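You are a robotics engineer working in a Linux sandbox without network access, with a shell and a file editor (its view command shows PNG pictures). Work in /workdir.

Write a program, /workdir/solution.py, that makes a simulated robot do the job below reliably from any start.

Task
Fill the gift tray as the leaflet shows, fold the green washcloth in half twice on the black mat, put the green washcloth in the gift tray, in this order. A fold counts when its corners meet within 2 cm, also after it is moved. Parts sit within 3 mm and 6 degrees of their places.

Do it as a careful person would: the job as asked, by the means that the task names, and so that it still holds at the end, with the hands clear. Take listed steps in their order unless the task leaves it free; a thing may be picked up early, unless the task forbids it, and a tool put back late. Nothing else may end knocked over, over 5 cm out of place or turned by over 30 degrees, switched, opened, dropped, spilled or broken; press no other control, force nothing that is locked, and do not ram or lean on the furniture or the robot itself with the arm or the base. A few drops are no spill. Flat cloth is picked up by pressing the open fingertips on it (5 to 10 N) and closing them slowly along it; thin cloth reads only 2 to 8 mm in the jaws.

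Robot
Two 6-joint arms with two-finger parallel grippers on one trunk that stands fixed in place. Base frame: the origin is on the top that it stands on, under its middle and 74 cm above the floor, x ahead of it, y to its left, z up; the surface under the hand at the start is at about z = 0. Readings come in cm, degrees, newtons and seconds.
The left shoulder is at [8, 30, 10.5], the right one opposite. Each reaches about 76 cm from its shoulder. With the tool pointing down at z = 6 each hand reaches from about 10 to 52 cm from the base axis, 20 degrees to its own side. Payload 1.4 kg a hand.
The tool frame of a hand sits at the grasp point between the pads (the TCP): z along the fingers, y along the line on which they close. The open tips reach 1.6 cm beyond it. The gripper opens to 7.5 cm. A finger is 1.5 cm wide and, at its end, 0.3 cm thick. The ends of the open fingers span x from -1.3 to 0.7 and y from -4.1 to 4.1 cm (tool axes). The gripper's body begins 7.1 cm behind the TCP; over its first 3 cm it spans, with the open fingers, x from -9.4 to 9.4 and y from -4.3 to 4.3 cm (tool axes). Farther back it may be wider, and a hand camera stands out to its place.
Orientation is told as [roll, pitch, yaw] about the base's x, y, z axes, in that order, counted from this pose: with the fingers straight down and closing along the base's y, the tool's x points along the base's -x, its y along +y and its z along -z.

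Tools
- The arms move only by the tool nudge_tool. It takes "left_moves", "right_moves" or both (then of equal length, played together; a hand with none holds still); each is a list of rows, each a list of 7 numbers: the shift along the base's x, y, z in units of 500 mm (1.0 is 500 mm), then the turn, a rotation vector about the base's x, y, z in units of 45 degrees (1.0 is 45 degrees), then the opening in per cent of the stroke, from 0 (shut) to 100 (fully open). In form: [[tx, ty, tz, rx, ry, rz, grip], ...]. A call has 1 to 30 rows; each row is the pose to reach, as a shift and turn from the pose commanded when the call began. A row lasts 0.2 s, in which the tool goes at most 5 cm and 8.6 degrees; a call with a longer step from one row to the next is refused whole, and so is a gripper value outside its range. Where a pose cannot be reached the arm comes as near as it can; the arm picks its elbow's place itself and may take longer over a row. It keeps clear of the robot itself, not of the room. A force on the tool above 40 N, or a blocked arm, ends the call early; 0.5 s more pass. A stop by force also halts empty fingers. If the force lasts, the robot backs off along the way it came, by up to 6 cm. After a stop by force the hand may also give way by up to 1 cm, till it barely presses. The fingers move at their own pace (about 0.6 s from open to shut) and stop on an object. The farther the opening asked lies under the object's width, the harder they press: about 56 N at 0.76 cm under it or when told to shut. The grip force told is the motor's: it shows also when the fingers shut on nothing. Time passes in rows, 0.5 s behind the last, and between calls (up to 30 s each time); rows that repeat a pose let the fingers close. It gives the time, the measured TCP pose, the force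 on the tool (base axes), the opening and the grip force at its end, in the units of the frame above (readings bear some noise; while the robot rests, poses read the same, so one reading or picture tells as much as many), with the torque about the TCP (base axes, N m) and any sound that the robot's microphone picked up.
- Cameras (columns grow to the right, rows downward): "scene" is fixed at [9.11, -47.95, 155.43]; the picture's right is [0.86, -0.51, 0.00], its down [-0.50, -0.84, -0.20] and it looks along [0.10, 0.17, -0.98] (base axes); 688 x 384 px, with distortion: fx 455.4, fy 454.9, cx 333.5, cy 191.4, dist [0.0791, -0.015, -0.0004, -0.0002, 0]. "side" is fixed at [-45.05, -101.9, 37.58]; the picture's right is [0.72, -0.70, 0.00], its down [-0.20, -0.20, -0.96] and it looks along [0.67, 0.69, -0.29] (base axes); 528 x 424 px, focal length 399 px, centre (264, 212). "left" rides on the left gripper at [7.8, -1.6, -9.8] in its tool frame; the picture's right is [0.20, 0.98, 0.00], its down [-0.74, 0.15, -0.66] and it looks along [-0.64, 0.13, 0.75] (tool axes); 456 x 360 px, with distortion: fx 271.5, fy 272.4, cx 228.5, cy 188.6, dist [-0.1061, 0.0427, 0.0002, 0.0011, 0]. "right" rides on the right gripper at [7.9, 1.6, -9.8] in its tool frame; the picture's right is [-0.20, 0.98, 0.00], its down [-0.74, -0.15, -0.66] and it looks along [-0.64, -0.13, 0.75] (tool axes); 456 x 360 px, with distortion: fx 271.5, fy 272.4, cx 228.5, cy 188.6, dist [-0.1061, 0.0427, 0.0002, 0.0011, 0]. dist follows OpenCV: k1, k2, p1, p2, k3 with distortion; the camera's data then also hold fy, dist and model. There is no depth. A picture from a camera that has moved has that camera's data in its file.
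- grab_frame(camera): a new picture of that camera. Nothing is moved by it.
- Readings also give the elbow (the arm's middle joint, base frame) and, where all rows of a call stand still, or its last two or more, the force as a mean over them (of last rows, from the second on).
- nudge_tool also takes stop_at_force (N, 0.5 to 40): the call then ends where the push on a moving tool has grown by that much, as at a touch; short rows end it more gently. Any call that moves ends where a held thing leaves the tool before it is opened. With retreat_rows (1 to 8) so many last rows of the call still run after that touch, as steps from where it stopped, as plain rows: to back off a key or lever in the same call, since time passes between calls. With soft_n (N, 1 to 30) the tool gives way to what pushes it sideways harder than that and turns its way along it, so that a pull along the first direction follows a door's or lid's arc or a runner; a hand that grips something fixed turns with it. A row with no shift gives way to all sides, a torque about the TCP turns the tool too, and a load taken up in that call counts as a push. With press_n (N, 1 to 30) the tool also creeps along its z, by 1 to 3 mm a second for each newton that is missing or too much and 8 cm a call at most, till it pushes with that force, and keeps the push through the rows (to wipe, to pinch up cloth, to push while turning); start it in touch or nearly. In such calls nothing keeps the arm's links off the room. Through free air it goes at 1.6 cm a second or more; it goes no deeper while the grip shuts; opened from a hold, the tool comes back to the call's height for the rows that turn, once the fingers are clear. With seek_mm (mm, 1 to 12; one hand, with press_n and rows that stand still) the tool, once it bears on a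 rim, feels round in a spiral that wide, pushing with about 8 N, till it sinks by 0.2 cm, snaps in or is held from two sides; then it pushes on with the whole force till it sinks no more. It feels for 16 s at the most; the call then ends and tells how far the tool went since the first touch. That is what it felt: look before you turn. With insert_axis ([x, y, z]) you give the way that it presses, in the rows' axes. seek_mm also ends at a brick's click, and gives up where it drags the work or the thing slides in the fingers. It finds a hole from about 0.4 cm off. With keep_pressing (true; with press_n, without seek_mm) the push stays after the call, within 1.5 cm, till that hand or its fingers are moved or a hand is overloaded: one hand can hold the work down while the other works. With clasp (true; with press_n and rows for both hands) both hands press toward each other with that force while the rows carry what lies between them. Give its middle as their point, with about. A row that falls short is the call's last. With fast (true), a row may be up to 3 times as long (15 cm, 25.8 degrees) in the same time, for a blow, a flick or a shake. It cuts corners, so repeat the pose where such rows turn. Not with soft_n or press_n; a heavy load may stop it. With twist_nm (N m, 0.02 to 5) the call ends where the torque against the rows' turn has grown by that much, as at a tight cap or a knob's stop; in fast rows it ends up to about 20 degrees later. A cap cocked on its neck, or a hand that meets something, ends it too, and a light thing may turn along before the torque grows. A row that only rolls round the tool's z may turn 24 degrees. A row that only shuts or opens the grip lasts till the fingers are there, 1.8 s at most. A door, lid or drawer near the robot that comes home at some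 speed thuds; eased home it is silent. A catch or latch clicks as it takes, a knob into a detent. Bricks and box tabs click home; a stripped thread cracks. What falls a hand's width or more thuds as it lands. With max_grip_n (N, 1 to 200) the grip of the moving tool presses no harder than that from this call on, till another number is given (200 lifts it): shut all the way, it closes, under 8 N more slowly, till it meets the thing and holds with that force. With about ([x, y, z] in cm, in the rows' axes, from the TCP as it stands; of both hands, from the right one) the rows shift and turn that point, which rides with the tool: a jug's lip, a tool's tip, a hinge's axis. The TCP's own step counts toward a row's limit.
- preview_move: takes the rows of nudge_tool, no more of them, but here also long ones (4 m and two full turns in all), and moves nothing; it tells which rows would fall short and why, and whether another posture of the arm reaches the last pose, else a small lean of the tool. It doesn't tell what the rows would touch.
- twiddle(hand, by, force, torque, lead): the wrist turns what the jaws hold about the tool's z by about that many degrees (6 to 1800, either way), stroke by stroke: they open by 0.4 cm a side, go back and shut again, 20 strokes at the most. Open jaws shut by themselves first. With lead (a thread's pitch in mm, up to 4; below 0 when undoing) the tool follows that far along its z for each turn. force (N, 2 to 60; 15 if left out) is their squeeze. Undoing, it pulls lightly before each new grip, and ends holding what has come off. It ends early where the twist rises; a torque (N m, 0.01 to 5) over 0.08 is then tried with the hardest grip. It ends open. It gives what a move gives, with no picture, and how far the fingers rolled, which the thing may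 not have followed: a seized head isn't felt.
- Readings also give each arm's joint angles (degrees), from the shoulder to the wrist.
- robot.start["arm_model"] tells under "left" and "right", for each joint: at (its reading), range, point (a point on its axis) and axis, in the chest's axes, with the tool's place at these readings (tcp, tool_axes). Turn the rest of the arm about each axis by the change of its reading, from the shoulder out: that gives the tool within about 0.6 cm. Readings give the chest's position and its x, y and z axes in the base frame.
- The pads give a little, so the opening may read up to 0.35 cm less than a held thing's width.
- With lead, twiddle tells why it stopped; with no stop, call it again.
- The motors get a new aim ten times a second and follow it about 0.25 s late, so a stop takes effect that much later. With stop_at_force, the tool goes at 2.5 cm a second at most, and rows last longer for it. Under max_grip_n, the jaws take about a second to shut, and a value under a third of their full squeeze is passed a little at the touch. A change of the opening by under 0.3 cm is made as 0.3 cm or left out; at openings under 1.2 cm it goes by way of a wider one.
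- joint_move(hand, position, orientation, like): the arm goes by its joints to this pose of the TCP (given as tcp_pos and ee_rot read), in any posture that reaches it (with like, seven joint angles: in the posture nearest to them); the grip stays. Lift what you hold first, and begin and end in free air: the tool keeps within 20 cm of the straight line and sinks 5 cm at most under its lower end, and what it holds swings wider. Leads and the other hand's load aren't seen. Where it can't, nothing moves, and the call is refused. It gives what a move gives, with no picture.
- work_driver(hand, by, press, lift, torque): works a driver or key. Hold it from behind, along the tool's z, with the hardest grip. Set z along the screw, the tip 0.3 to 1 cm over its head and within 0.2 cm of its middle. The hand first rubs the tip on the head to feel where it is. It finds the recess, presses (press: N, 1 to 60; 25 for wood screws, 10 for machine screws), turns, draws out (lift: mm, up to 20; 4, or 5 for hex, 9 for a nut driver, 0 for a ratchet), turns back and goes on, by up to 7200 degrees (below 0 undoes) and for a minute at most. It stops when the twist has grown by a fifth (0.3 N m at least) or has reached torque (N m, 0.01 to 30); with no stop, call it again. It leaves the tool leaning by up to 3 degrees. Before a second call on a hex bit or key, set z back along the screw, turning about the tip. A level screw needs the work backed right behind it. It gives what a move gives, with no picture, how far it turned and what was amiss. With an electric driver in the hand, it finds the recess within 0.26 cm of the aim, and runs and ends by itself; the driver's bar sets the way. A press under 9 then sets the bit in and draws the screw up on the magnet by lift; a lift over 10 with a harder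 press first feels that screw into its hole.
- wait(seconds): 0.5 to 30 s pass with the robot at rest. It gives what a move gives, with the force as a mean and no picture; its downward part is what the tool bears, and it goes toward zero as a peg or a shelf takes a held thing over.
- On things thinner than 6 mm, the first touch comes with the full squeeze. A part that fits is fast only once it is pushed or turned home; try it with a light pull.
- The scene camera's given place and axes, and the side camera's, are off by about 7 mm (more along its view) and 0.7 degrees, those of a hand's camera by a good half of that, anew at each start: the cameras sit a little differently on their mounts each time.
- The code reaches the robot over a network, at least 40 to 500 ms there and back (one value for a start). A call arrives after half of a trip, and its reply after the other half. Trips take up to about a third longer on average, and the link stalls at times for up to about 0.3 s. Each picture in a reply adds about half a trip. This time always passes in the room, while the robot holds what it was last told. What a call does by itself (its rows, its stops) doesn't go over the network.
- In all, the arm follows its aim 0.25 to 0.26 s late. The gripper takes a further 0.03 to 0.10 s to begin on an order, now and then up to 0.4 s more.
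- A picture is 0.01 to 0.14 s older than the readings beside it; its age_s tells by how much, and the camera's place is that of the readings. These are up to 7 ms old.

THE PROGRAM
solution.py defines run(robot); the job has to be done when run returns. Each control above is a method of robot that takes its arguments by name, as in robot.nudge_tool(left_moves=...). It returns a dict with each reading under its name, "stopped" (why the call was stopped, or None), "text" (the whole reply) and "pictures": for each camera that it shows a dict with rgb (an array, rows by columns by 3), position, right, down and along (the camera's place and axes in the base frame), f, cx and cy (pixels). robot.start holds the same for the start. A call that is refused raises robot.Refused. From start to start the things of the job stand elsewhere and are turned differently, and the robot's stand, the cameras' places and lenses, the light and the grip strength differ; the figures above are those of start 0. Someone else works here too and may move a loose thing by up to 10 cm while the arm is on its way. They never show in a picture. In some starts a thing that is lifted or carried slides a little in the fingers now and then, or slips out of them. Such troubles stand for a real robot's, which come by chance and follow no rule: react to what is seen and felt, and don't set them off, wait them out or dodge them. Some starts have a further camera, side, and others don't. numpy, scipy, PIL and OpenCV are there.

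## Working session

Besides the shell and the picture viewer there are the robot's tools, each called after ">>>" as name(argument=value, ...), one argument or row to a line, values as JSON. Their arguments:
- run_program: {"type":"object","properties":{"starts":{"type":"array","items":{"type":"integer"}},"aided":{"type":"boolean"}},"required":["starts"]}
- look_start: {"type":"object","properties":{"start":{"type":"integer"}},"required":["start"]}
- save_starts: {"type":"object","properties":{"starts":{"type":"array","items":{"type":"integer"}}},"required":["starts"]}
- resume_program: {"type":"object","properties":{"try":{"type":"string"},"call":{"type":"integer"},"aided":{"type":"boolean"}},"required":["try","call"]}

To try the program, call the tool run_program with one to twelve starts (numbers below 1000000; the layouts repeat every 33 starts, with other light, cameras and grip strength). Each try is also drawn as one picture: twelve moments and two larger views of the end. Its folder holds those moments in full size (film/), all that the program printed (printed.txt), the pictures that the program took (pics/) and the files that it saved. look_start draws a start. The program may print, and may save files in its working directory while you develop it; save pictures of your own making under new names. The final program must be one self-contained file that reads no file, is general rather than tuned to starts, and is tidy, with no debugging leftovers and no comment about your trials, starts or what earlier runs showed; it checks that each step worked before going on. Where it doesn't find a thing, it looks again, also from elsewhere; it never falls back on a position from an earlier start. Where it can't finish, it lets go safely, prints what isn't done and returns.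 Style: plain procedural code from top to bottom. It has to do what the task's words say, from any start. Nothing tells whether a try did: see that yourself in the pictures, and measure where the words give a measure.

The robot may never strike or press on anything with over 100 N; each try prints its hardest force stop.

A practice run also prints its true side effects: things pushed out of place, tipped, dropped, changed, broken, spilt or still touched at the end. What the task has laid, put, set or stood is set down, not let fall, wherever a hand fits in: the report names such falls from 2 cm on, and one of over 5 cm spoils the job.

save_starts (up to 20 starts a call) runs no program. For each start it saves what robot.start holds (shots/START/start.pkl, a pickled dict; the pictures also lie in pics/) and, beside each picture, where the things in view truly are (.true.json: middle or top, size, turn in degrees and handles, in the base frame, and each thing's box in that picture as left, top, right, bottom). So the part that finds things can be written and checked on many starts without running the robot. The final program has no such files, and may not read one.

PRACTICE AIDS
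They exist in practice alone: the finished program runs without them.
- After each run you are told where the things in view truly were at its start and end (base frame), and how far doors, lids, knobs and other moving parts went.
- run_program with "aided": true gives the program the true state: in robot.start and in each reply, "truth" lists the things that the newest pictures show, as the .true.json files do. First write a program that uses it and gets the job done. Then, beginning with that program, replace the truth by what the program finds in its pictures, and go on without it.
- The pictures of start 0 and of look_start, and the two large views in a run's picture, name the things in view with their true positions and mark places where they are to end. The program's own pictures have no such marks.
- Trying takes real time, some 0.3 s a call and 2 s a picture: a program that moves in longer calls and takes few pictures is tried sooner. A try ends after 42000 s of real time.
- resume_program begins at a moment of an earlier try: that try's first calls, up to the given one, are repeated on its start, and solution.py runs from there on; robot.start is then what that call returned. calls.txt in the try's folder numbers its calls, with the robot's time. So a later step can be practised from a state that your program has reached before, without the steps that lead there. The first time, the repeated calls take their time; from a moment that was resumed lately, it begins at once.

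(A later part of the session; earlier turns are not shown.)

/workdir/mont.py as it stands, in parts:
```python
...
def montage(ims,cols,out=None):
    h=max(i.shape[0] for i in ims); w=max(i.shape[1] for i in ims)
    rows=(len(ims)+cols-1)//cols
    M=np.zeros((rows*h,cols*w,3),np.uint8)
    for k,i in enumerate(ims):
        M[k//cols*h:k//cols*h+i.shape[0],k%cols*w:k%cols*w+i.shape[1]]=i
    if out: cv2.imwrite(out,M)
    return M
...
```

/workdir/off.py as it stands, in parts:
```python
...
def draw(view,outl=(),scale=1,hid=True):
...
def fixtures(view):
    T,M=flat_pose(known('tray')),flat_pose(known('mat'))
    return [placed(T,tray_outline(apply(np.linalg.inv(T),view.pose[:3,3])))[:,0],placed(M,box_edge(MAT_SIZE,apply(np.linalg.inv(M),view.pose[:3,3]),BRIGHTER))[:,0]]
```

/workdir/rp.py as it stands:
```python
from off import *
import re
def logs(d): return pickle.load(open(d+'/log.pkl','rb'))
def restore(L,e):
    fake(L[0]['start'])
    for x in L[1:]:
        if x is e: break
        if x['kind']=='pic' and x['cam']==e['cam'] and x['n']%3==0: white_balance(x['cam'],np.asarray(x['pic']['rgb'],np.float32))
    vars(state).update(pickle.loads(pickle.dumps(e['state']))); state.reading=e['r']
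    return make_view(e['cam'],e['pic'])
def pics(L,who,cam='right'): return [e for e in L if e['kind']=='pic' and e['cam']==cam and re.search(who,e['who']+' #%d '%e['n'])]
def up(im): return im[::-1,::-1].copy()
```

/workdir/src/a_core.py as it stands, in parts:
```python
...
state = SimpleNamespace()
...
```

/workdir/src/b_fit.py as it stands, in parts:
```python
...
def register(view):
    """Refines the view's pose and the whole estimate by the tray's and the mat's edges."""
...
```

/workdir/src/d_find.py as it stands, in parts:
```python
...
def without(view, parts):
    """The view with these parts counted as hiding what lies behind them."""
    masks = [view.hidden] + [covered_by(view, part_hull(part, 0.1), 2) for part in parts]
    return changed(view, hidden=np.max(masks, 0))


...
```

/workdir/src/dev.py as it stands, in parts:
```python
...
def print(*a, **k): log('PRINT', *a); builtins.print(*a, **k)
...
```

```bash
cd /workdir && grep -n "def without" -A16 src/*.py | head -40; grep -n "def make_view" -A32 src/a_core.py; grep -n "def pixels_of" -A22 src/a_core.py src/b_fit.py; grep -n "def hide\|def hidden\|def arm_mask\|def own_" src/*.py; cat > /tmp/t.py <<'EOF'
from rp import *
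L=logs('runs/025_start118'); ims=[]
for n in (18,21,36):
    e=pics(L,'#%d '%n)[0]; v=restore(L,e)
    ims.append(up(draw(without(v,state.parts),fixtures(v))))
    ok=register(v); print(n,ok,v.fit.share,v.fit.count,v.hidden.mean())
    ims.append(up(draw(v,fixtures(v))))
montage(ims,4,'v/a.png')
EOF
PYTHONPATH=. python3 /tmp/t.py
```

```text
src/d_find.py:84:def without(view, parts):
src/d_find.py-85-    """The view with these parts counted as hiding what lies behind them."""
src/d_find.py-86-    masks = [view.hidden] + [covered_by(view, part_hull(part, 0.1), 2) for part in parts]
src/d_find.py-87-    return changed(view, hidden=np.max(masks, 0))
src/d_find.py-88-
src/d_find.py-89-
src/d_find.py-90-def evidence_of(view, kind):
src/d_find.py-91-    """The picture as two layers: this kind's colour, and where that colour says anything."""
src/d_find.py-92-    own = paint(view, kind)
src/d_find.py-93-    tray = covered_by(view, box_corners(*obstacles()['tray']), 2)
src/d_find.py-94-    unclear = view.hidden | tray * (paint(view, 'wood') > 0.2)
src/d_find.py-95-    if state.leaflet is not None:
src/d_find.py-96-        sheet = apply(state.leaflet, (CORNER_SIGNS + [1, 0, 0]) * LEAFLET_SIZE / 2)
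src/d_find.py-97-        unclear = unclear | covered_by(view, sheet)
src/d_find.py-98-    others = np.max([paint(view, other) for other in SIZES if other not in (kind, 'cream')], 0)
src/d_find.py-99-    clear = (1 - unclear) * (1 - others * (1 - own))
src/d_find.py-100-    return np.dstack([own * clear, clear]).astype(np.float32)
src/b_fit.py:69:def pixels_of(view, points):
src/b_fit.py-70-    return project(view, (np.asarray(points) - view.pose[:3, 3]) @ view.pose[:3, :3])
src/b_fit.py-71-
src/b_fit.py-72-
src/b_fit.py-73-def sample(image, pixels, outside=0.0):
src/b_fit.py-74-    where = pixels.reshape(len(pixels), -1, 2).astype(np.float32)
src/b_fit.py-75-    values = cv2.remap(image, where, None, cv2.INTER_LINEAR, borderValue=(outside,) * 4)
src/b_fit.py-76-    return values.reshape(pixels.shape[:-1] + image.shape[2:])
src/b_fit.py-77-
src/b_fit.py-78-
src/b_fit.py-79-def in_sight(view, pixels):
src/b_fit.py-80-    return sample(view.hidden.astype(np.float32), pixels, 1.0) < 0.01
src/b_fit.py-81-
src/b_fit.py-82-
src/b_fit.py-83-def cover(mask, view, points, margin):
src/b_fit.py-84-    """Marks the outline of a convex body, given in the camera's frame."""
src/b_fit.py-85-    halfway = (points[:, None] + points) / 2
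src/b_fit.py-86-    outline = cv2.convexHull(project(view, halfway.reshape(-1, 3)).round().astype(np.int32))
src/b_fit.py-87-    cv2.fillConvexPoly(mask, outline, 1)
src/b_fit.py-88-    if margin:
src/b_fit.py-89-        cv2.polylines(mask, [outline], True, 1, 2 * margin)
src/b_fit.py-90-
src/b_fit.py-91-Traceback (most recent call last):
  File "/tmp/t.py", line 1, in <module>
    from rp import *
  File "/workdir/rp.py", line 1, in <module>
    from off import *
  File "/workdir/off.py", line 3, in <module>
    from mont import montage,lab,start
  File "/workdir/mont.py", line 1, in <module>
    import cv2,numpy as np,pickle
ModuleNotFoundError: No module named 'cv2'
```

View /workdir/v/a.png

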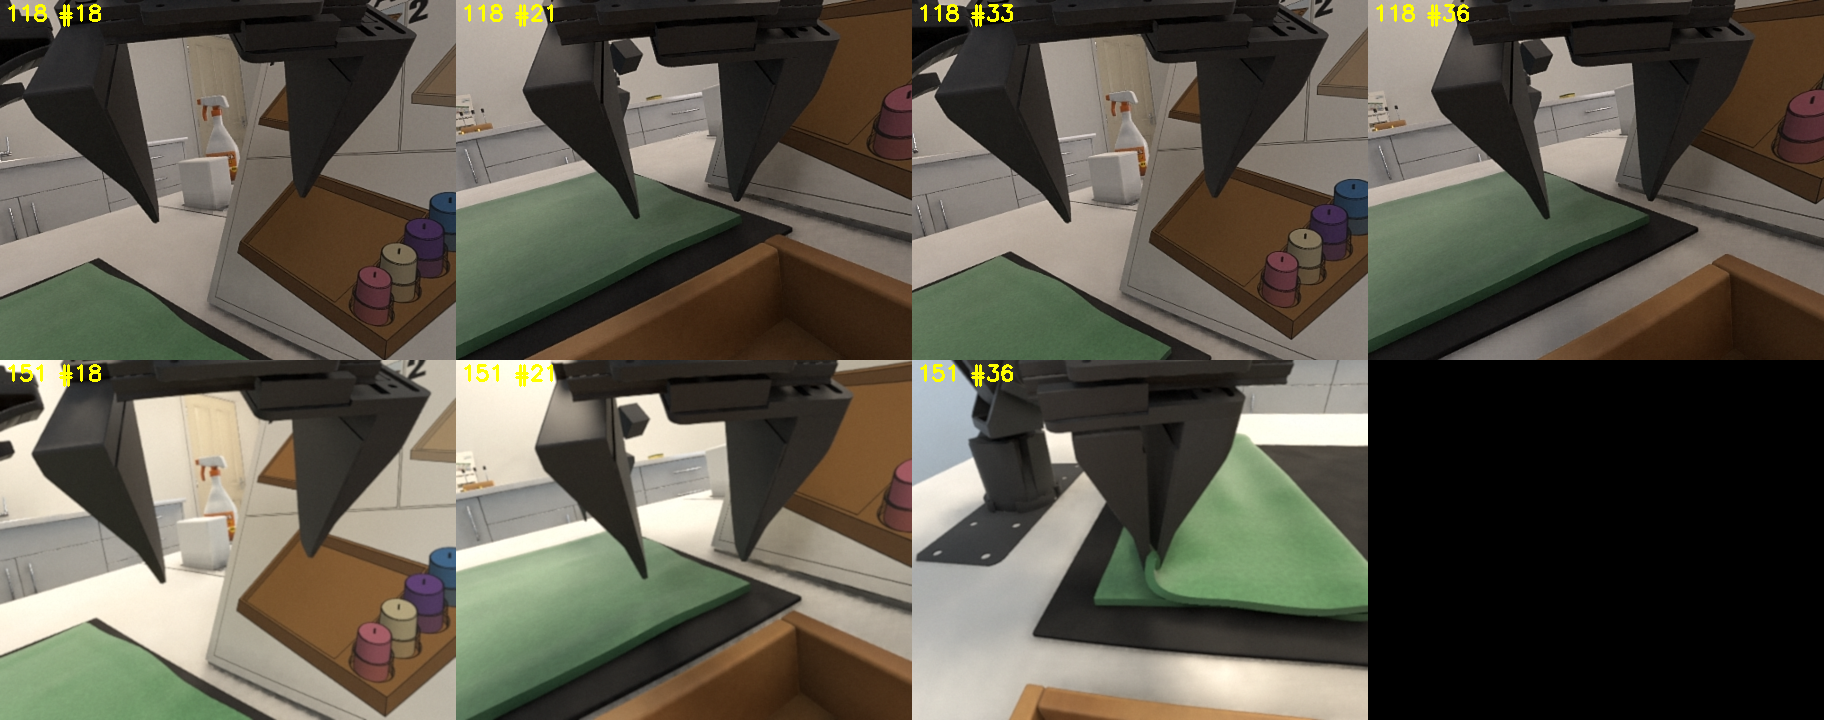

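```bash
cd /workdir && cp /tmp/t.py t74.py && python3 t74.py; sed -n 1,68p src/b_fit.py; sed -n 92,135p src/b_fit.py
```

```text
18 True 1.0 64 0.29097222222222224
21 False 0.023809523809523808 2 0.26751949317738793
36 True 0.84375 81 0.26996832358674466
# ---------------------------------------------------------------- pictures

def given_pose(picture):
    return make_pose(picture['position'],
                     np.column_stack([picture['right'], picture['down'], picture['along']]))


def make_view(camera, picture):
    """A picture with its lens, its best known pose, and which pixels the hand hides."""
    rgb = np.asarray(picture['rgb'], np.float32)[..., :3]
    lens = np.array([[picture['f'], 0, picture['cx']],
                     [0, picture.get('fy', picture['f']), picture['cy']], [0, 0, 1.0]])
    view = SimpleNamespace(camera=camera, rgb=rgb * white_balance(camera, rgb), lens=lens,
                           dist=np.array(picture.get('dist', np.zeros(5)), float),
                           given=given_pose(picture), hidden=np.zeros(rgb.shape[:2], np.uint8))
    view.hsv = cv2.cvtColor(cv2.GaussianBlur(view.rgb, (0, 0), 0.7) / 255, cv2.COLOR_RGB2HSV)
    if camera in SIDE:
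        view.read = view.given @ np.linalg.inv(state.mount[camera])
        view.gap = finger_gap(camera)
        for hull in hand_hulls(view.gap):
            cover(view.hidden, view, apply(np.linalg.inv(camera_in_tool(camera)), hull), 5)
    view.pose = camera_pose(view, state.estimate, np.zeros(6))
    return view


def look(camera):
    return make_view(camera, state.robot.grab_frame(camera=camera)['pictures'][camera])


def white_balance(camera, rgb):
    """Channel gains that make the table grey, from all of this camera's pictures so far."""
    pixels = cv2.blur(rgb, (5, 5))[::6, ::6].reshape(-1, 3)
    high, low = pixels.max(1), pixels.min(1)
    grey = pixels[(low > 0.72 * high) & (low > 90) & (high < 245)]
    state.greys[camera] = np.vstack([state.greys.get(camera, np.ones((1, 3))), grey])[-20000:]
    greys = state.greys[camera]
    return np.median(greys.mean(1, keepdims=True) / greys, 0).astype(np.float32)


def camera_in_tool(hand, estimate=None):
    estimate = state.estimate if estimate is None else estimate
    return state.mount[hand] @ small_pose(estimate[SLOT[hand + ' camera']])


def camera_pose(view, estimate, play):
    if view.camera not in SIDE:
        return view.given @ small_pose(estimate[SLOT[view.camera + ' camera']] + 0.1 * play)
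    tool = true_from_read(view.camera, view.read, estimate[SLOT[view.camera]])
    return tool @ small_pose(play) @ camera_in_tool(view.camera, estimate)


def tool_in(view):
    """Where the hand truly was when its camera took this picture."""
    return view.pose @ np.linalg.inv(camera_in_tool(view.camera))


def project(view, points):
    """Pixels of points given in the camera's frame; far off the picture if out of view."""
    flat = np.clip(points[..., :2] / np.maximum(points[..., 2:], 0.05), -30, 30)
    x, y = flat[..., 0], flat[..., 1]
    k1, k2, p1, p2, k3 = view.dist
    r2 = np.minimum(x * x + y * y, 2.0)
    gain = 1 + r2 * (k1 + r2 * (k2 + r2 * k3))
    bent = np.stack([x * gain + 2 * p1 * x * y + p2 * (r2 + 2 * x * x),
                     y * gain + 2 * p2 * x * y + p1 * (r2 + 2 * y * y)], -1)
    return bent * view.lens[[0, 1], [0, 1]] + view.lens[:2, 2]


def hand_hulls(gap):
    """Convex pieces of the fingers and the palm, in the tool's frame."""
    tip = [[0.7, 0, 1.4], [-0.6, 0, 1.4], [0.7, 0.3, 1.4], [0.8, 0.7, -1.4], [0.8, 0, -2.2],
           [-3.3, 0, -2.2]]
    root = [[0.8, 0.7, -1.4], [0.8, 0, -1.4], [-3.3, 0, -2.2], [0.9, 2.2, -4.9], [0.9, 2.0, -6.8],
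            [0.9, 0, -6.8], [-6, 0, -4.6], [-9.4, 0, -5.6], [-9.4, 2.0, -6.8]]
    palm = [[x, y, z] for x in (-9, 0.3) for y in (-5, 5) for z in (-6.8, -9)]
    return [(np.array(piece) + [0, gap / 2, 0]) * [1, side, 1]
            for piece in (tip, root) for side in (1, -1)] + [np.array(palm)]


# ---------------------------------------------------------------- fitting edges
# An outline is an array with a row for each edge point: its place, the edge's direction,
# the direction across it, and the mix of red, green and blue that grows along the latter.

BRIGHTER = np.array([0.3, 0.5, 0.2])
LESS_BROWN = np.array([-0.5, 0.0, 1.0])


def straight_edge(first, last, across, tint, count):
    points = np.linspace(first, last, 2 * count + 1)[1::2]
    common = np.array([unit(points[-1] - points[0]), across, tint])
    return np.concatenate([points[:, None], np.tile(common, (count, 1, 1))], 1)


def round_edge(centre, radius, tint, count):
    outward, sideways = arm_plane(np.linspace(0, 2 * np.pi, count, endpoint=False))
    return np.stack([centre + radius * outward, sideways, outward, np.tile(tint, (count, 1))], 1)


def box_edge(size, eye, tint):
    """The outline of a flat box as seen from the eye."""
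    edges = []
    for outward, sideways in zip(*arm_plane(np.arange(4) * np.pi / 2)):
        middle, half = outward * size / 2, sideways * size * 0.485
        if (eye - middle) @ outward < 0:
            middle = middle + UP * size[2]
        edges.append(straight_edge(middle - half, middle + half, outward, tint, 48))
    return np.concatenate(edges)


def placed(pose, outline):
    result = outline.copy()
    result[:, :3] = outline[:, :3] @ pose[:3, :3].T
```

View /workdir/v/a.png

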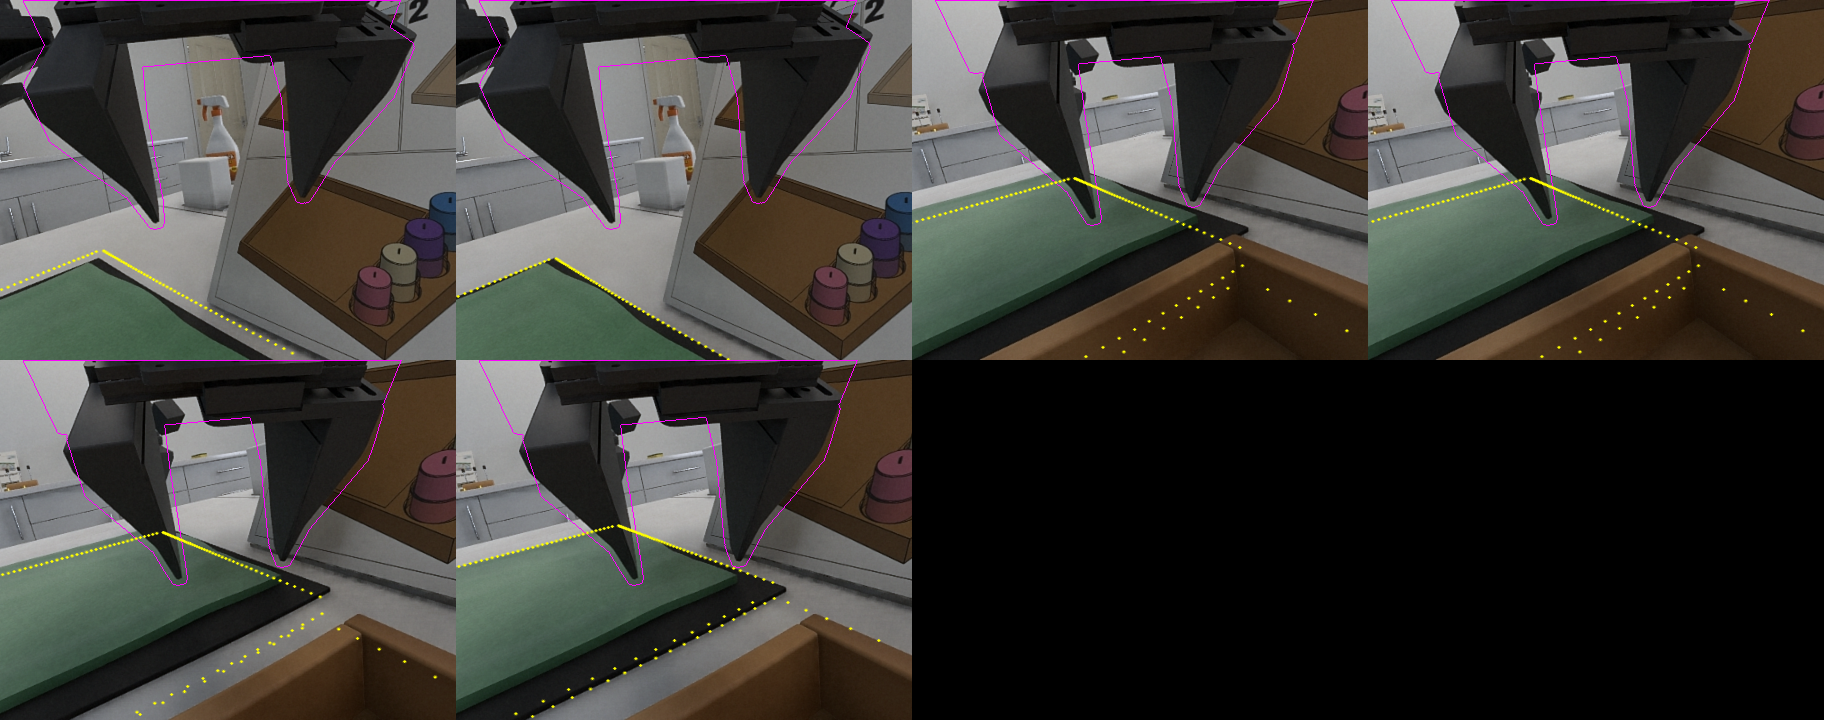

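```bash
cd /workdir && for r in 022 023 024 025; do for d in runs/${r}_*; do s=${d##*start}; if [ $((s%33)) = 13 -o $((s%33)) = 19 -o $((s%33)) = 24 ]; then echo $r $s $(grep "hover right" $d/out.txt | cut -d' ' -f6- | tr '\n' ';') $(grep -m1 ^touch $d/out.txt | sed 's/.*\] \[/[/'); fi; done; done; grep -n "def backed_off" -A4 src/*.py; grep -n "def look_from" -A14 src/*.py; sed -n 135,215p src/b_fit.py
```

```text
022 112 True off -0.21 open 5.37 reg 0.97 76; [ 0.14 -0.02 0.7 ]
022 118 True off -0.10 open 5.42 reg 0.81 75; [ 0.23 -0.01 0.67]
022 123 True off -0.15 open 4.92 reg 0.97 76;True off -0.45 open 5.77 reg 0.99 89; [ 0.05 -0.05 0.59]
022 145 True off -0.23 open 5.42 reg 0.99 83; [-0.03 -0.18 0.69]
022 151 True off -0.15 open 5.32 reg 1.00 92; [0.12 0.07 0.91]
022 156 True off -0.05 open 4.92 reg 0.99 87;True off -0.53 open 5.77 reg 1.00 92; [ 0.2 -0.1 0.66]
022 178 True off -0.13 open 5.32 reg 1.00 89; [0.12 0.22 0.69]
022 184 True off -0.05 open 5.32 reg 0.87 81; [0.18 0.12 0.66]
022 189 True off -0.05 open 4.92 reg 0.99 81; [-0.01 -0.2 0.59]
022 79 True off -0.10 open 5.32 reg 1.00 91;True off -0.35 open 5.77 reg 0.99 92; [ 0.35 -0.2 0.76]
022 85 True off -0.25 open 5.37 reg 1.00 92; [0. 0.01 0.63]
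022 90 True off -0.09 open 4.92 reg 1.00 81; [ 0.22 -0.08 0.55]
023 112 True off -0.35 open 5.07 reg 0.99 77; [ 0.08 -0.03 0.66]
023 118 False off inf open 5.02 reg 0.01 1;False off -0.25 open 5.17 reg 0.85 81; [0.33 0.2 0.83]
023 123 True off -0.15 open 4.57 reg 0.99 88;True off -0.50 open 5.17 reg 1.00 86; [0.16 0.12 0.58]
023 145 True off -0.18 open 5.37 reg 1.00 88; [0.13 0.05 0.73]
023 151 True off -0.25 open 5.32 reg 0.99 90; [0.11 0.21 0.77]
023 156 True off -0.05 open 4.92 reg 1.00 88; [ 0.01 -0.19 0.58]
023 178 True off -0.15 open 5.32 reg 0.99 86; [ 0.01 -0.18 0.74]
023 184 True off -0.15 open 5.32 reg 1.00 90; [ 0.05 -0.01 0.57]
023 189 True off -0.15 open 4.92 reg 1.00 84; [ 0.03 -0.05 0.65]
023 79 True off -0.25 open 4.97 reg 0.99 87; [ 0.09 -0.08 0.68]
023 85 True off -0.32 open 5.02 reg 0.99 92; [0.16 0.11 0.48]
023 90 True off -0.05 open 4.57 reg 1.00 83; [-0.14 -0.1 0.68]
024 112 True off -0.35 open 4.52 reg 1.00 80; [-0.02 0.06 0.6 ]
024 118 True off -0.22 open 4.52 reg 0.83 73;True off -0.62 open 4.82 reg 0.95 82;True off -0.65 open 4.97 reg 0.94 82;True off -0.85 open 5.27 reg 0.99 91; [ 0.13 -0.08 0.64]
024 123 True off -0.13 open 4.02 reg 0.99 78; [0.07 0.01 0.71]
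024 145 True off -0.22 open 4.97 reg 1.00 86; [ 0.04 -0.05 0.71]
024 151 True off -0.23 open 4.97 reg 1.00 90; [0.21 0.08 0.64]
024 156 True off -0.05 open 4.52 reg 0.86 78; [-0.05 -0.04 0.65]
024 178 True off -0.25 open 4.47 reg 0.98 84; [0.07 0.06 0.66]
024 184 False off -0.10 open 4.42 reg 0.80 66; [-0.13 0.02 0.57]
024 189 True off -0.05 open 4.02 reg 0.87 74; [0.13 0.18 0.59]
024 79 True off -0.25 open 4.92 reg 1.00 84; [ 0.07 -0.21 0.69]
024 85 True off -0.22 open 4.92 reg 0.90 81; [0.11 0.12 0.48]
024 90 True off -0.05 open 4.52 reg 1.00 81; [-0.04 -0.04 0.68]
025 112 True off -0.25 open 4.97 reg 0.99 78; [0.18 0.03 0.62]
025 118 False off inf open 5.02 reg 0.02 2;False off -0.25 open 5.17 reg 0.84 81; [ 0.15 -0.08 0.79]
025 123 True off -0.15 open 4.52 reg 0.99 87; [ 0.04 -0.01 0.63]
025 145 True off -0.25 open 5.02 reg 0.99 85; [ 0.18 -0.19 0.67]
025 151 True off -0.20 open 4.92 reg 0.99 88; [-0.03 -0.13 0.67]
025 156 True off -0.05 open 4.52 reg 0.86 78; [-0.02 0.1 0.66]
025 79 True off -0.35 open 4.97 reg 1.00 89; [ 0.01 -0.37 0.64]
src/f_parts.py:7:def backed_off(poses, distance=4.5):
src/f_parts.py-8-    return shifted(poses, -distance * poses[..., :3, 2])
src/f_parts.py-9-
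src/f_parts.py-10-
src/f_parts.py-11-def opening_for(part):
src/e_survey.py:11:def look_from(hand, pose):
src/e_survey.py-12-    """Takes the open hand to this pose, or near it, and returns its picture."""
src/e_survey.py-13-    travel({hand: eased(hand, [pose])[0]}, OPEN)
src/e_survey.py-14-    view = look(hand)
src/e_survey.py-15-    view.registered = register(view)
src/e_survey.py-16-    return view
src/e_survey.py-17-
src/e_survey.py-18-
src/e_survey.py-19-def find_tray_and_mat():
src/e_survey.py-20-    views = [make_view(camera, picture) for camera, picture in state.reading['pictures'].items()]
src/e_survey.py-21-    for view in views:
src/e_survey.py-22-        if view.camera in SIDE:
src/e_survey.py-23-            register_fingers(view)
src/e_survey.py-24-    views = [view for view in views if view.camera == 'scene']
src/e_survey.py-25-    for yaw in (45, -30, 0, None):
    result[:, :3] = outline[:, :3] @ pose[:3, :3].T
    result[:, 0] += pose[:3, 3]
    return result


def in_picture(view, outline):
    """Pixels of an outline given in the camera's frame, and the directions across it."""
    pixels = project(view, outline[:, 0])
    along = unit(project(view, outline[:, 0] + 0.01 * outline[:, 1]) - pixels)
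    across = along[:, ::-1] * [-1, 1]
    outward = project(view, outline[:, 0] + 0.01 * outline[:, 2]) - pixels
    return pixels, across * np.sign((across * outward).sum(1))[:, None]


def find_edges(image, pixels, across, tint, reach):
    """How far across from each pixel the steepest rise lies, and how steep it is."""
    steps = np.arange(-reach - 1, reach + 1.01, 0.5)
    along = across[:, ::-1] * [-1, 1]
    line = pixels[:, None] + steps[:, None] * across[:, None]
    colours = sum(sample(image, line + side * along[:, None]) for side in (-1.5, 0, 1.5)) / 3
    profile = (colours * tint[:, None]).sum(-1)
    slope = profile[:, 2:] - profile[:, :-2]
    best = np.clip(slope.argmax(1), 1, slope.shape[1] - 2)
    before, peak, after = (slope[np.arange(len(best)), best + k] for k in (-1, 0, 1))
    fine = (before - after) / np.minimum(2 * (before - 2 * peak + after), -1e-9)
    return steps[best + 1] + 0.5 * np.clip(fine, -1, 1), peak


def sweep_edges(view, pixels, across, tint, reach):
    """The shift and roll of the picture that best lays all points on edges, as their offsets."""
    soft = cv2.GaussianBlur(view.rgb, (0, 0), 1 + reach / 20)
    free = (1 - view.hidden)[..., None]
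    slope_x, slope_y = np.gradient(soft, axis=1) * free, np.gradient(soft, axis=0) * free
    steps = np.linspace(-reach, reach, 25)
    shifts = np.stack(np.meshgrid(steps, steps), -1).reshape(-1, 1, 2)
    rolled = (pixels - pixels.mean(0))[:, ::-1] * [-1, 1]
    best_score, best = -np.inf, None
    for roll in np.radians(np.arange(-6, 6.1, 2)):
        moves = shifts + roll * rolled
        slope = (sample(slope_x, pixels + moves) * across[:, :1]
                 + sample(slope_y, pixels + moves) * across[:, 1:])
        score = np.clip((slope * tint).sum(-1), -2, 2).sum(1)
        if score.max() > best_score:
            best_score, best = score.max(), moves[score.argmax()]
    return (best * across).sum(1)


def fit_outline(view, outline_for, guess, doubt, reaches, sweep=0, image=None, start=None):
    """Finds the values that lay outline_for(values), in the camera's frame, on the edges.

    Returns the values, their covariance, and how many of the points in sight fit.
    """
    image = cv2.GaussianBlur(view.rgb if image is None else image, (0, 0), 0.7)
    values, prior = guess if start is None else start, np.linalg.inv(doubt)
    for stage, reach in enumerate(([reaches[0]] if sweep else []) + list(reaches)):
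        outline = outline_for(values)
        pixels, across = in_picture(view, outline)
        seen = in_sight(view, pixels)
        if seen.sum() < 8:
            return SimpleNamespace(values=guess, doubt=doubt, count=0, share=0.0)
        pixels, across, tint = pixels[seen], across[seen], outline[seen, 3]
        if sweep and stage == 0:
            offsets, trust = sweep_edges(view, pixels, across, tint, sweep), 1.0
        else:
            offsets, slope = find_edges(image, pixels, across, tint, reach)
            edges = pixels + offsets[:, None] * across
            trust = np.clip((slope - 1) / 5, 0, 1) * in_sight(view, edges)
        effect = np.column_stack([
            ((project(view, outline_for(values + step)[seen, 0]) - pixels) * across).sum(1) / 1e-5
            for step in 1e-5 * np.eye(len(values))])
        change, width = np.zeros(len(values)), reach / 3
        for _ in range(5):
            weight = trust / (1 + ((offsets - effect @ change) / width) ** 2) / (2 * width) ** 2
            normal = effect.T @ (effect * weight[:, None]) + prior
            pull = effect.T @ (weight * offsets) - prior @ (values - guess)
            change = np.linalg.solve(normal, pull)
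        values = values + change
    fits = (abs(offsets - effect @ change) < 1.0) & (trust > 0.2)
    return SimpleNamespace(values=values, doubt=np.linalg.inv(normal), count=fits.sum(),
                           share=fits.mean())
```

```bash
cd /workdir && cat src/e_survey.py; sed -n 215,256p src/b_fit.py
```

```text
# ---------------------------------------------------------------- looking round

def in_tray(point):
    return bool(to_box(point, *obstacles()['tray']) < 0.5)


def tray_yaw():
    return np.degrees(known('tray')[2])


def look_from(hand, pose):
    """Takes the open hand to this pose, or near it, and returns its picture."""
    travel({hand: eased(hand, [pose])[0]}, OPEN)
    view = look(hand)
    view.registered = register(view)
    return view


def find_tray_and_mat():
    views = [make_view(camera, picture) for camera, picture in state.reading['pictures'].items()]
    for view in views:
        if view.camera in SIDE:
            register_fingers(view)
    views = [view for view in views if view.camera == 'scene']
    for yaw in (45, -30, 0, None):
        places = find_patch(views, 'wood', TRAY_SIZE), find_patch(views, 'cloth', CLOTH_SIZE)
        if all(place is not None for place in places):
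            state.estimate[SLOT['tray']], state.estimate[SLOT['mat']] = places
            register(views[0])
            return
        if yaw is None:
            raise GiveUp('the tray or the washcloth is not to be seen')
        travel({hand: tool_pose(state.base[hand] + 22 * along_yaw(yaw * side) + 6 * UP,
                                yaw * side, 15) for hand, side in SIDE.items()})
        views = [look('scene')] + [look(hand) for hand in SIDE] + views[1:]


def read_leaflet(view):
    """Finds the leaflet by its drawing of the tray from above; returns the candles, far to near."""
    sheet = small_pose([0, 0, 0, 0, -LEAFLET_SLOPE, 0])
    ring = np.array([[x, y, 0] for x in (-1, 0, 1) for y in (-1, 0, 1) if x or y])
    marks = np.vstack([RECESSES * FLAT, ring * [10, 8, 0] + [0, 4, 0], ring * [14.2, 16.2, 0]])
    marks = apply(sheet, DRAWING_CENTRE + DRAWING_SCALE * marks)
    wood, *colours = (cv2.GaussianBlur(paint(view, name), (0, 0), 2) * (1 - view.hidden)
                      for name in ('wood',) + CANDLES)
    places = on_tray(nearby(np.array([35.0, 0, 0]), 25, 141))
    best_score, sure = 1.0, False
    for turn in known('tray')[2] + np.radians(np.arange(-10, 11, 5)):
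        pixels = pixels_of(view, places[:, None] + apply(flat_pose([0, 0, turn]), marks))
        discs, brown = sample(np.dstack(colours), pixels[:, :4]), sample(wood, pixels[:, 4:])
        for ranks in permutations(range(4)):
            matches = discs[:, range(4), ranks]
            scores = brown[:, :8].mean(1) - brown[:, 8:].mean(1) + matches.mean(1)
            best = scores.argmax()
            if scores[best] > best_score:
                best_score, sure = scores[best], np.sort(matches[best])[1] > 0.3
                order, place = [CANDLES[rank] for rank in ranks], np.r_[places[best, :2], turn]
    if not sure:
        return None
    drawing, into_camera = sheet @ translation(DRAWING_CENTRE), np.linalg.inv(view.pose)
    outline = placed(drawing, box_edge(DRAWING_SCALE * TRAY_SIZE * FLAT, UP, LESS_BROWN))
    fit = fit_outline(view, lambda values: placed(into_camera @ flat_pose(values), outline),
                      place, np.diag(np.square(PLACE_DOUBT)), (8, 5, 3, 2))
    state.leaflet = flat_pose(fit.values) @ sheet
    return order


def study_tray():
    """Calibrates the right hand over the tray and reads the leaflet behind it."""
    order = None
    looks = [([-4, -3, 13], 35, 5), ([-3, -7, 14], -5, 18), ([0, -3, 12], -45, 8),
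             ([2, -7, 15], 5, 22), ([-6, -9, 13], -10, 15), ([3, -3, 13], -20, 25)]
    for count, (place, yaw, lean) in enumerate(looks):
        view = look_from('right', tool_pose(on_tray(place), tray_yaw() + yaw, lean))
        if view.registered:
            order = order or read_leaflet(view)
        if order and count >= 2:
            return order
    raise GiveUp('the leaflet cannot be read')


def vantage(spot, turn=0.0):
    """A pose from which the right hand's camera sees this spot well; a near one, from the side."""
    yaw = heading('right', spot)
    distance = norm((spot - state.base['right'])[:2])
    place = state.base['right'] * FLAT + np.clip(distance - 4, 19, 53) * along_yaw(yaw)
    return tool_pose(place + 13 * UP, yaw + turn + np.interp(distance, [13, 16], [70, 0]),
                     np.interp(distance, [15, 25, 45, 60], [-12, 0, 5, 25]))


def beside_tray(spot, left=-9, right=-44):
    return spot[0] > TABLE_BACK and right < from_tray(spot)[1] < left


def ring_spots(first):
    """Spots on rings round the right arm, from this angle on."""
    rings = [radius * along_yaw(np.arange(first, 131, min(24, 800 / radius))[::way])
             for radius, way in ((34, -1), (17, 1), (50, -1), (62, 1))]
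    return np.vstack(rings) + state.base['right'] * FLAT


def loose_parts(kind):
    return [part for part in state.parts if part.kind == kind and part.loose and part.blur < SURE]


def search(kinds, near=None):
    """Looks round till parts of all these kinds have been seen from close by."""
    spots = [spot for spot in ring_spots(-130) if beside_tray(spot)]
    spots += [spot for spot in ring_spots(-121) if beside_tray(spot, 15)]
    if near is not None:
        spots = [near, on_tray(BAY_CENTRE)] + sorted(spots, key=lambda spot: norm(spot - near))
    visited = []
    while True:
        missing = [kind for kind in kinds if len(loose_parts(kind)) < kinds.count(kind)]
        hints = [part.foot for part in state.parts if part.kind in missing and part.blur >= SURE
                 and beside_tray(part.foot, 15)
                 and all(norm(part.foot - spot) > 3 for spot in visited)]
        if not missing or not spots:
            return not missing
        visited.append(hints[0] if hints else spots.pop(0))
        poses = eased('right', [vantage(visited[-1], turn) for turn in (0, 25, -25)])
        free = clearance('right', poses, OPEN) > 1.0
        if free.any():
            view = look_from('right', poses[free.argmax()])
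            notice(view)
            if near is not None and in_tray(visited[-1]) and not loose_parts(missing[0]):
                notice_in_bay(view, missing[0])




# ---------------------------------------------------------------- calibration

def on_tray(points):
    return apply(flat_pose(known('tray')), points)


def from_tray(points):
    return apply(np.linalg.inv(flat_pose(known('tray'))), points)


def on_mat(points):
    return apply(flat_pose(known('mat')), points)


def from_mat(points):
    return apply(np.linalg.inv(flat_pose(known('mat'))), points)


def absorb(slots, fit):
    """Takes a fit of these slots of the estimate over, and what follows for the others."""
    count, before = len(slots), state.doubt[np.ix_(slots, slots)]
    gain = state.doubt[:, slots] @ np.linalg.inv(before)
    state.estimate = state.estimate + gain @ (fit.values[:count] - state.estimate[slots])
    doubt = state.doubt - gain @ (before - fit.doubt[:count, :count]) @ gain.T
    state.doubt = (doubt + doubt.T) / 2


def finger_outline(gap):
    """Those edges of the fingers that the hand's camera sees against the background."""
    pieces = [([0.678, 0.299, 1.18], [0.775, 0.661, -1.32], [0, 1, 0], 10),
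              ([0.784, 0.768, -1.67], [0.836, 1.9, -4.52], [0, 1, 0], 12),
              ([-0.75, 0, 1.17], [-3.1, 0, -2.03], [0, -1, 0], 12),
              ([0.45, 0, 1.38], [-0.35, 0, 1.41], [0, -1, 0], 4),
              ([0.67, 0.11, 1.38], [0.67, 0.16, 1.38], [0, 0, 1], 2)]
    aside = np.array([0, gap / 2, 0])
    return np.concatenate([
        straight_edge((first + aside) * side, (last + aside) * side, across * side, BRIGHTER, count)
        for side in np.array([[1, 1, 1], [1, -1, 1]]) for first, last, across, count in pieces])
```

```bash
cd /workdir && cat src/f_parts.py
```

```text
# ---------------------------------------------------------------- glasses and candles

def moved(part, pose):
    return changed(part, foot=apply(pose, part.foot), axis=pose[:3, :3] @ part.axis)


def backed_off(poses, distance=4.5):
    return shifted(poses, -distance * poses[..., :3, 2])


def opening_for(part):
    radius, height = SIZES[part.kind]
    return max(2 * radius, height * part.fallen) + 1.5


def room_at(poses, part, skip=()):
    """The clearance of the hand on its way in to each of these poses; none if out of reach."""
    ways = np.array([backed_off(poses, distance) for distance in (0, 2, 4.5)])
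    skip = (part, *skip, 'tray') if in_tray(part.foot) and not part.fallen else (part, *skip)
    room = clearance('right', ways.reshape(-1, 4, 4), opening_for(part), skip).reshape(3, -1)
    return np.where(reachable('right', ways).all(0), room.min(0), -np.inf)


def cross_grasp(part, yaws=0.0, leans=RIGHTING_LEANS[0]):
    """Grips across a fallen part's top end; the usual one lets the hand stand it up."""
    point = part.foot + (GRIP_HEIGHT[part.kind] - 0.6) * part.axis + 0.3 * UP
    return tool_pose(point, yaw_of(-part.axis) + yaws, leans)


def grasps_of(part, turn):
    """Poses in which to grip the part, and how awkward each is."""
    yaws = np.array([0, 180]) if part.fallen else np.arange(-100, 101, 5)
    yaws, leans = map(np.ravel, np.meshgrid(yaws, np.arange(-11, 50 if part.fallen else 54, 4)))
    costs = ((leans - 5) / 12) ** 2
    if not part.fallen:
        point = part.foot + UP * GRIP_HEIGHT[part.kind]
        poses = tool_pose(point, heading('right', point) + yaws, leans)
        return poses, costs + ((yaws - turn) / 50) ** 2
    by_ends = tool_pose(middle_of(part), yaw_of(part.axis) + 90 + yaws, leans)
    poses = [[cross_grasp(part)], cross_grasp(part, yaws, leans), backed_off(by_ends, TIP + 0.5)]
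    return np.concatenate(poses), np.r_[0, costs + 8, costs + 8]


def best_grasp(part, skip=(), turn=0):
    """The best pose to grip the part, and its cost, which is infinite if there is no room."""
    poses, costs = grasps_of(part, turn)
    room = room_at(poses, part, skip)
    costs = costs + 5 * np.maximum(1.6 - room, 0) + TIGHT * (room < 0.5) * (1.5 - room.clip(-1))
    costs[room < -0.6] = np.inf
    return poses[costs.argmin()], costs.min()


def by_its_ends(held):
    return abs(held.axis[1]) > 0.7


def holds(held):
    radius, height = SIZES[held.kind]
    return abs(finger_gap('right') - (height if by_its_ends(held) else 2 * radius)) < 0.7


def close_in(part, turn):
    """Brings the open hand up to a standing part; returns the part, the grasp and its goal."""
    for _ in range(4):
        grasp, cost = best_grasp(part, turn=turn)
        if cost == np.inf:
            break
        planned, least_room = part.foot, min(room_at(grasp[None], part)[0] - 0.3, 0.2)
        travel({'right': backed_off(grasp)}, opening_for(part))
        view = look('right')
        register(view)
        seen = fit_part(view, part, resting_ways(0.5 + part.blur))
        notice(view)
        if part.fallen:
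            break
        if seen is None:
            forget(part)
            break
        part = seen
        remember(part)
        grasp = shifted(grasp, part.foot - planned)
        log('close_in', part.kind, planned, part.foot - planned, '%.2f' % part.share)
        if norm(part.foot - planned) < 1.8 and room_at(grasp[None], part)[0] > least_room:
            return part, grasp, aim(view, grasp)
    return None


def close_in_on_fallen(part, turn):
    """As close_in, for a fallen part, which is measured with a slanting look at one of its ends."""
    turns, leans = map(np.ravel, np.meshgrid(np.arange(-180, 180, 15), [8, 14, 20]))
    yaws = yaw_of(part.axis) + turns
    poses = tool_pose(middle_of(part) + 13 * UP - 12.5 * along_yaw(yaws), yaws, leans)
    poses = eased('right', poses @ translation(-state.mount['right'][:3, 3]))
    sight = np.linspace((poses @ state.mount['right'])[:, :3, 3], middle_of(part), 15)
    costs = (abs(np.sin(np.radians(turns - turn / 3))) + abs(leans - 14) / 30
             + 10 * ~reachable('right', poses)
             + norm(turn_between(poses, tool_pose(UP, yaws, leans))) / 10
             + 2 * np.maximum(1.5 - clearance('right', poses, OPEN), 0)
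             + np.maximum(3 - to_things(sight, [part]).min(0), 0))
    view = look_from('right', poses[costs.argmin()])
    notice(view)
    if not part.fallen:
        return None
    seen = fit_part(view, part, resting_ways(0.5 + part.blur, True))
    log('inspected', seen and (middle_of(seen) - middle_of(part), seen.axis, seen.share))
    forget(part)
    if seen is None:
        return None
    told = with_true_top(view, seen)
    part = changed(told or seen, top_known=told is not None)
    remember(part)
    grasp, cost = best_grasp(part)
    if cost == np.inf:
        return None
    travel({'right': backed_off(grasp)}, opening_for(part))
    return part, grasp, grasp


def take(part, turn):
    """Grips the part; returns it in the tool's frame, or None if that came to nothing."""
    found = close_in_on_fallen(part, turn) if part.fallen else close_in(part, turn)
    if found is None:
        return None
    part, grasp, goal = found
    follow({'right': [backed_off(goal, 3.6), backed_off(goal, 3.6), goal]}, step=1.2)
    settle({'right': goal}, 0.25)
    grip(['right'], [0.0] * 3, max_grip_n=30)
    forget(part)
    held = moved(part, np.linalg.inv(grasp @ np.linalg.inv(goal) @ hand_pose('right')))
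    held.axis = unit(held.axis * ([0, 1, 0] if by_its_ends(held) else [1, 0, 1]))
    held.foot[1] -= middle_of(held)[1]
    if not holds(held):
        let_go_of(part)
        return None
    return held if held.fallen else see_held(held)[1]


def let_go_of(part):
    grip(['right'], [opening_for(part)] * 2)
    follow({'right': eased('right', [backed_off(hand_pose('right'))])}, step=1.5)


def holding_poses(held, foot, yaws):
    """Poses of the hand, facing these ways, in which the held part is upright on this spot."""
    facing = tool_pose(np.zeros(3), yaws)[..., :3, :3]
    slant = unit(np.cross(held.axis, DOWN)) * np.arccos(np.clip(-held.axis[2], -1, 1))
    turns = facing @ Rotation.from_rotvec(slant).as_matrix()
    return make_pose(foot - turns @ held.foot, turns)


def load_of(held):
    return np.column_stack([part_hull(held), np.zeros(24)])


def see_held(held):
    """Measures the held part and the tray in one picture; returns the view and the part anew."""
    view = look('right')
    tool = tool_in(view)
    for shift, turn in ((0.2, 0.02), (0.6, 0.1)):
        ways = np.diag([shift, 0.03, shift, 0.01, turn, 0])[:5] @ np.kron(np.eye(2), tool[:3, :3].T)
        seen = fit_part(view, moved(held, tool), ways)
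        log('  held', seen and (moved(seen, np.linalg.inv(tool)).foot, moved(seen, np.linalg.inv(tool)).axis * 57.3, round(float(seen.share), 2)))
        if seen is not None:
            held = moved(seen, np.linalg.inv(tool))
            break
    view = without(view, [moved(held, tool)])
    register(view)
    return view, held


def bring(held, spot, height, yaw):
    """Brings the held part upright over this spot of the tray; returns it and its height there."""
    above = holding_poses(held, on_tray(spot) + UP * (height + 1.5), yaw)
    travel({'right': above}, load=load_of(held))
    for count in range(5):
        if not holds(held):
            return None
        view, held = see_held(held)
        over, part = on_tray(spot) + UP * height, moved(held, tool_in(view))
        miss = part.foot - over
        log('bring', held.kind, 'miss', miss, 'axis', part.axis[:2] * 57.3, 'reg %.2f %d' % (view.fit.share, view.fit.count))
        if count == 4 or count and norm(miss[:2]) < 0.12 and norm(part.axis[:2]) < 0.04:
            return held, height + miss[2]
        follow({'right': [aim(view, holding_poses(held, over, yaw))]}, step=1.0)


def lower(depth, **options):
    """Lowers the held part till it bears on something; returns how much of the depth is left."""
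    before = hand_pose('right')[2, 3]
    press_down(['right'], 5, int(6 + 3.2 * depth), **options)
    return depth - (before - hand_pose('right')[2, 3])


def shows_at(part, spot, sunk):
    """Looks whether the part stands upright on this spot of the tray."""
    for turn in (None, 0, 30):
        if turn is not None:
            travel({'right': eased('right', [vantage(part.foot, turn)])[0]}, OPEN)
        view = look('right')
        register(view)
        part.foot = on_tray(spot)
        seen = fit_part(view, part, resting_ways(0.2), sunk)
        log('placed', part.kind, seen and (seen.foot - part.foot, seen.axis[:2] * 57.3, round(float(seen.share), 2)))
        if seen is not None and (abs(seen.foot - part.foot) < [1.2, 1.2, 0.7]).all():
            return True
    return False


def set_down(held, spot, sunk, yaw):
    """Stands the held part on this spot of the tray, so far below a rim; returns it if it is there.

    A glass hardly shows against the wood, so it also counts if it was felt to sink home.
    """
    for attempt in range(4):
        brought = bring(held, spot, sunk + 0.5, yaw)
        if brought is None:
            break
        held, depth = brought
        left = lower(depth)
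        log('lowered', held.kind, 'depth %.2f left %.2f' % (depth, left))
        if left > 0.6 and attempt:
            left = lower(left, seek_mm=4)
            log('sought', 'left %.2f' % left)
        state.doubt[SLOT['tray'], SLOT['tray']] += np.square([0.15, 0.15, 0.007])
        if left < 0.6 or not sunk:
            break
    else:
        park(held)
        return None
    felt_home, part = holds(held) and held.kind == 'glass', upright(held.kind, on_tray(spot), 0.0)
    if holds(held) and ((FINGER_ENDS - held.foot) @ held.axis).min() < sunk + 0.3:
        follow({'right': [shifted(hand_pose('right'), 0.4 * UP)]})
        log('eased off')
    over_spot = norm((hand_pose('right')[:3, 3] - part.foot)[:2]) < 4
    let_go_of(held)
    if over_spot:
        remember(part)
        if shows_at(part, spot, sunk) or felt_home:
            return part
        forget(part)
    return None


def park(held):
    """Stands the held part in the tray's bay, where there is most room for the hand."""
    options, turns = [], np.arange(-40, 41, 10)
    for spot in BAY_CENTRE + grid_of([-6, 0, 6], [-3, 4]).reshape(-1, 3):
        yaws = heading('right', on_tray(spot)) + turns
        spare = min([2] + [norm(part.foot - on_tray(spot)) - 5.5 for part in state.parts])
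        room = np.minimum(room_at(holding_poses(held, on_tray(spot), yaws), held, ('tray',)), spare)
        costs = norm(spot - BAY_CENTRE) / 20 + abs(turns) / 200 - room
        options.append((costs.min(), spot, yaws[costs.argmin()]))
    _, spot, yaw = min(options, key=lambda option: option[0])
    set_down(held, spot, 0.0, yaw)


def lay_aside(held):
    """Sets a part that had fallen over down on a free spot of the table.

    It is stood up if the grip allows that; else it is laid so that the next grip does.
    """
    here, options = hand_pose('right'), []
    stands = held.top_known and held.axis[0] > 0.6 and held.axis[2] < -0.6
    yaws = np.arange(-100, 101, 20)
    lean = RIGHTING_LEANS[1] if stands else np.degrees(np.arcsin(-here[2, 0]))
    for spot in on_tray(nearby(np.array([0, -30, 0]), 25, 11)):
        if beside_tray(spot, -19, -39) and spot[0] > TABLE_BACK + 8:
            poses = tool_pose(np.zeros(3), heading('right', spot) + yaws, lean)
            hull = apply(poses, part_hull(held))
            poses = shifted(poses, spot - hull.mean(1) * FLAT - hull.min(1) * UP)
            room = clearance('right', poses, 0, load=load_of(held)) - 1
            room = np.minimum(room, room_at(poses, held))
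            if not stands:
                next_grasps = np.array([cross_grasp(moved(held, pose)) for pose in poses])
                room = np.minimum(room, room_at(next_grasps, held))
            costs = norm(spot - here[:3, 3]) / 30 + abs(yaws) / 200 - np.minimum(room, 3.5)
            options.append((costs.min(), poses[costs.argmin()]))
    goal = min(options, key=lambda option: option[0])[1]
    log('lay_aside', held.kind, 'ends' if by_its_ends(held) else 'across', stands, goal[:3, 3], min(option[0] for option in options))
    follow({'right': eased('right', [shifted(here, 6 * UP)])}, step=2)
    travel({'right': shifted(goal, 4 * UP)}, load=load_of(held))
    if holds(held):
        follow({'right': [shifted(goal, 1.5 * UP)]}, step=1.2)
        settle({'right': shifted(goal, 1.5 * UP)}, 0.4)
        lower(2.0)
        log('laid aside')
        part = moved(held, hand_pose('right'))
        remember(upright(held.kind, part.foot * FLAT, SURE) if stands else changed(part, blur=SURE))
    let_go_of(held)


def next_to_move(kind):
    """The part of this kind that is easiest to take, or else one that is in its way."""
    parts = loose_parts(kind)
    costs = [best_grasp(part)[1] for part in parts]
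    if min(costs) >= TIGHT:
        others = [part for part in state.parts if part.loose and part.blur < SURE]
        for count in range(1, 4):
            for group in combinations(others, count):
                near = [part for part in parts
                        if all(0 < apart(part, other) < 18 for other in group)]
                if any(best_grasp(part, group)[1] < TIGHT for part in near):
                    blocker = min(group, key=lambda part: best_grasp(part)[1])
                    if best_grasp(blocker)[1] < TIGHT:
                        return blocker
    if min(costs) == np.inf:
        raise GiveUp(f'there is no room to take the {kind}')
    parked = np.array([in_tray(part.foot) for part in parts])
    return parts[np.argmin(costs - TIGHT / 2 * parked)]


def seat(kind, recess):
    """Puts a part of this kind into the recess, or into the glass that stands there."""
    spot = RECESSES[recess] * FLAT + UP * SEAT_HEIGHT[kind]
    rim = TRAY_SIZE[2] if kind == 'glass' else SEAT_HEIGHT['glass'] + SIZES['glass'][1]
    wanted = [kind] * (len(RECESSES) - recess if kind == 'glass' else 1)
    near, turns = None, [0, 0, 40, -40, 80, -80]
    for _ in range(16):
        search(wanted, near)
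        if not loose_parts(kind):
            break
        part = next_to_move(kind)
        near, held = part.foot * FLAT, take(part, turns[0])
        log('took', part.kind, held is not None)
        if held is None:
            turns = turns[1:] + turns[:1]
            continue
        yaws = tray_yaw() + np.array([0, 10, -10, 20, -20])
        room = room_at(holding_poses(held, on_tray(spot), yaws), held, ('tray',))
        if held.fallen:
            lay_aside(held)
        elif held.kind != kind or held.axis[2] > -np.cos(np.radians(19)) or room.max() < 0.1:
            park(held)
        else:
            seated = set_down(held, spot, rim - spot[2], yaws[np.minimum(room, 0.4).argmax()])
            if seated is not None:
                seated.loose, state.seated[recess] = False, seated
                return
        near = hand_pose('right')[:3, 3] * FLAT
    raise GiveUp(f'the {kind} is not in its place')


def fill_tray():
    order = study_tray()
    search(['glass'] * len(RECESSES) + order)
    for kinds in (['glass'] * len(RECESSES), order):
        for recess, kind in enumerate(kinds):
            seat(kind, recess)
```

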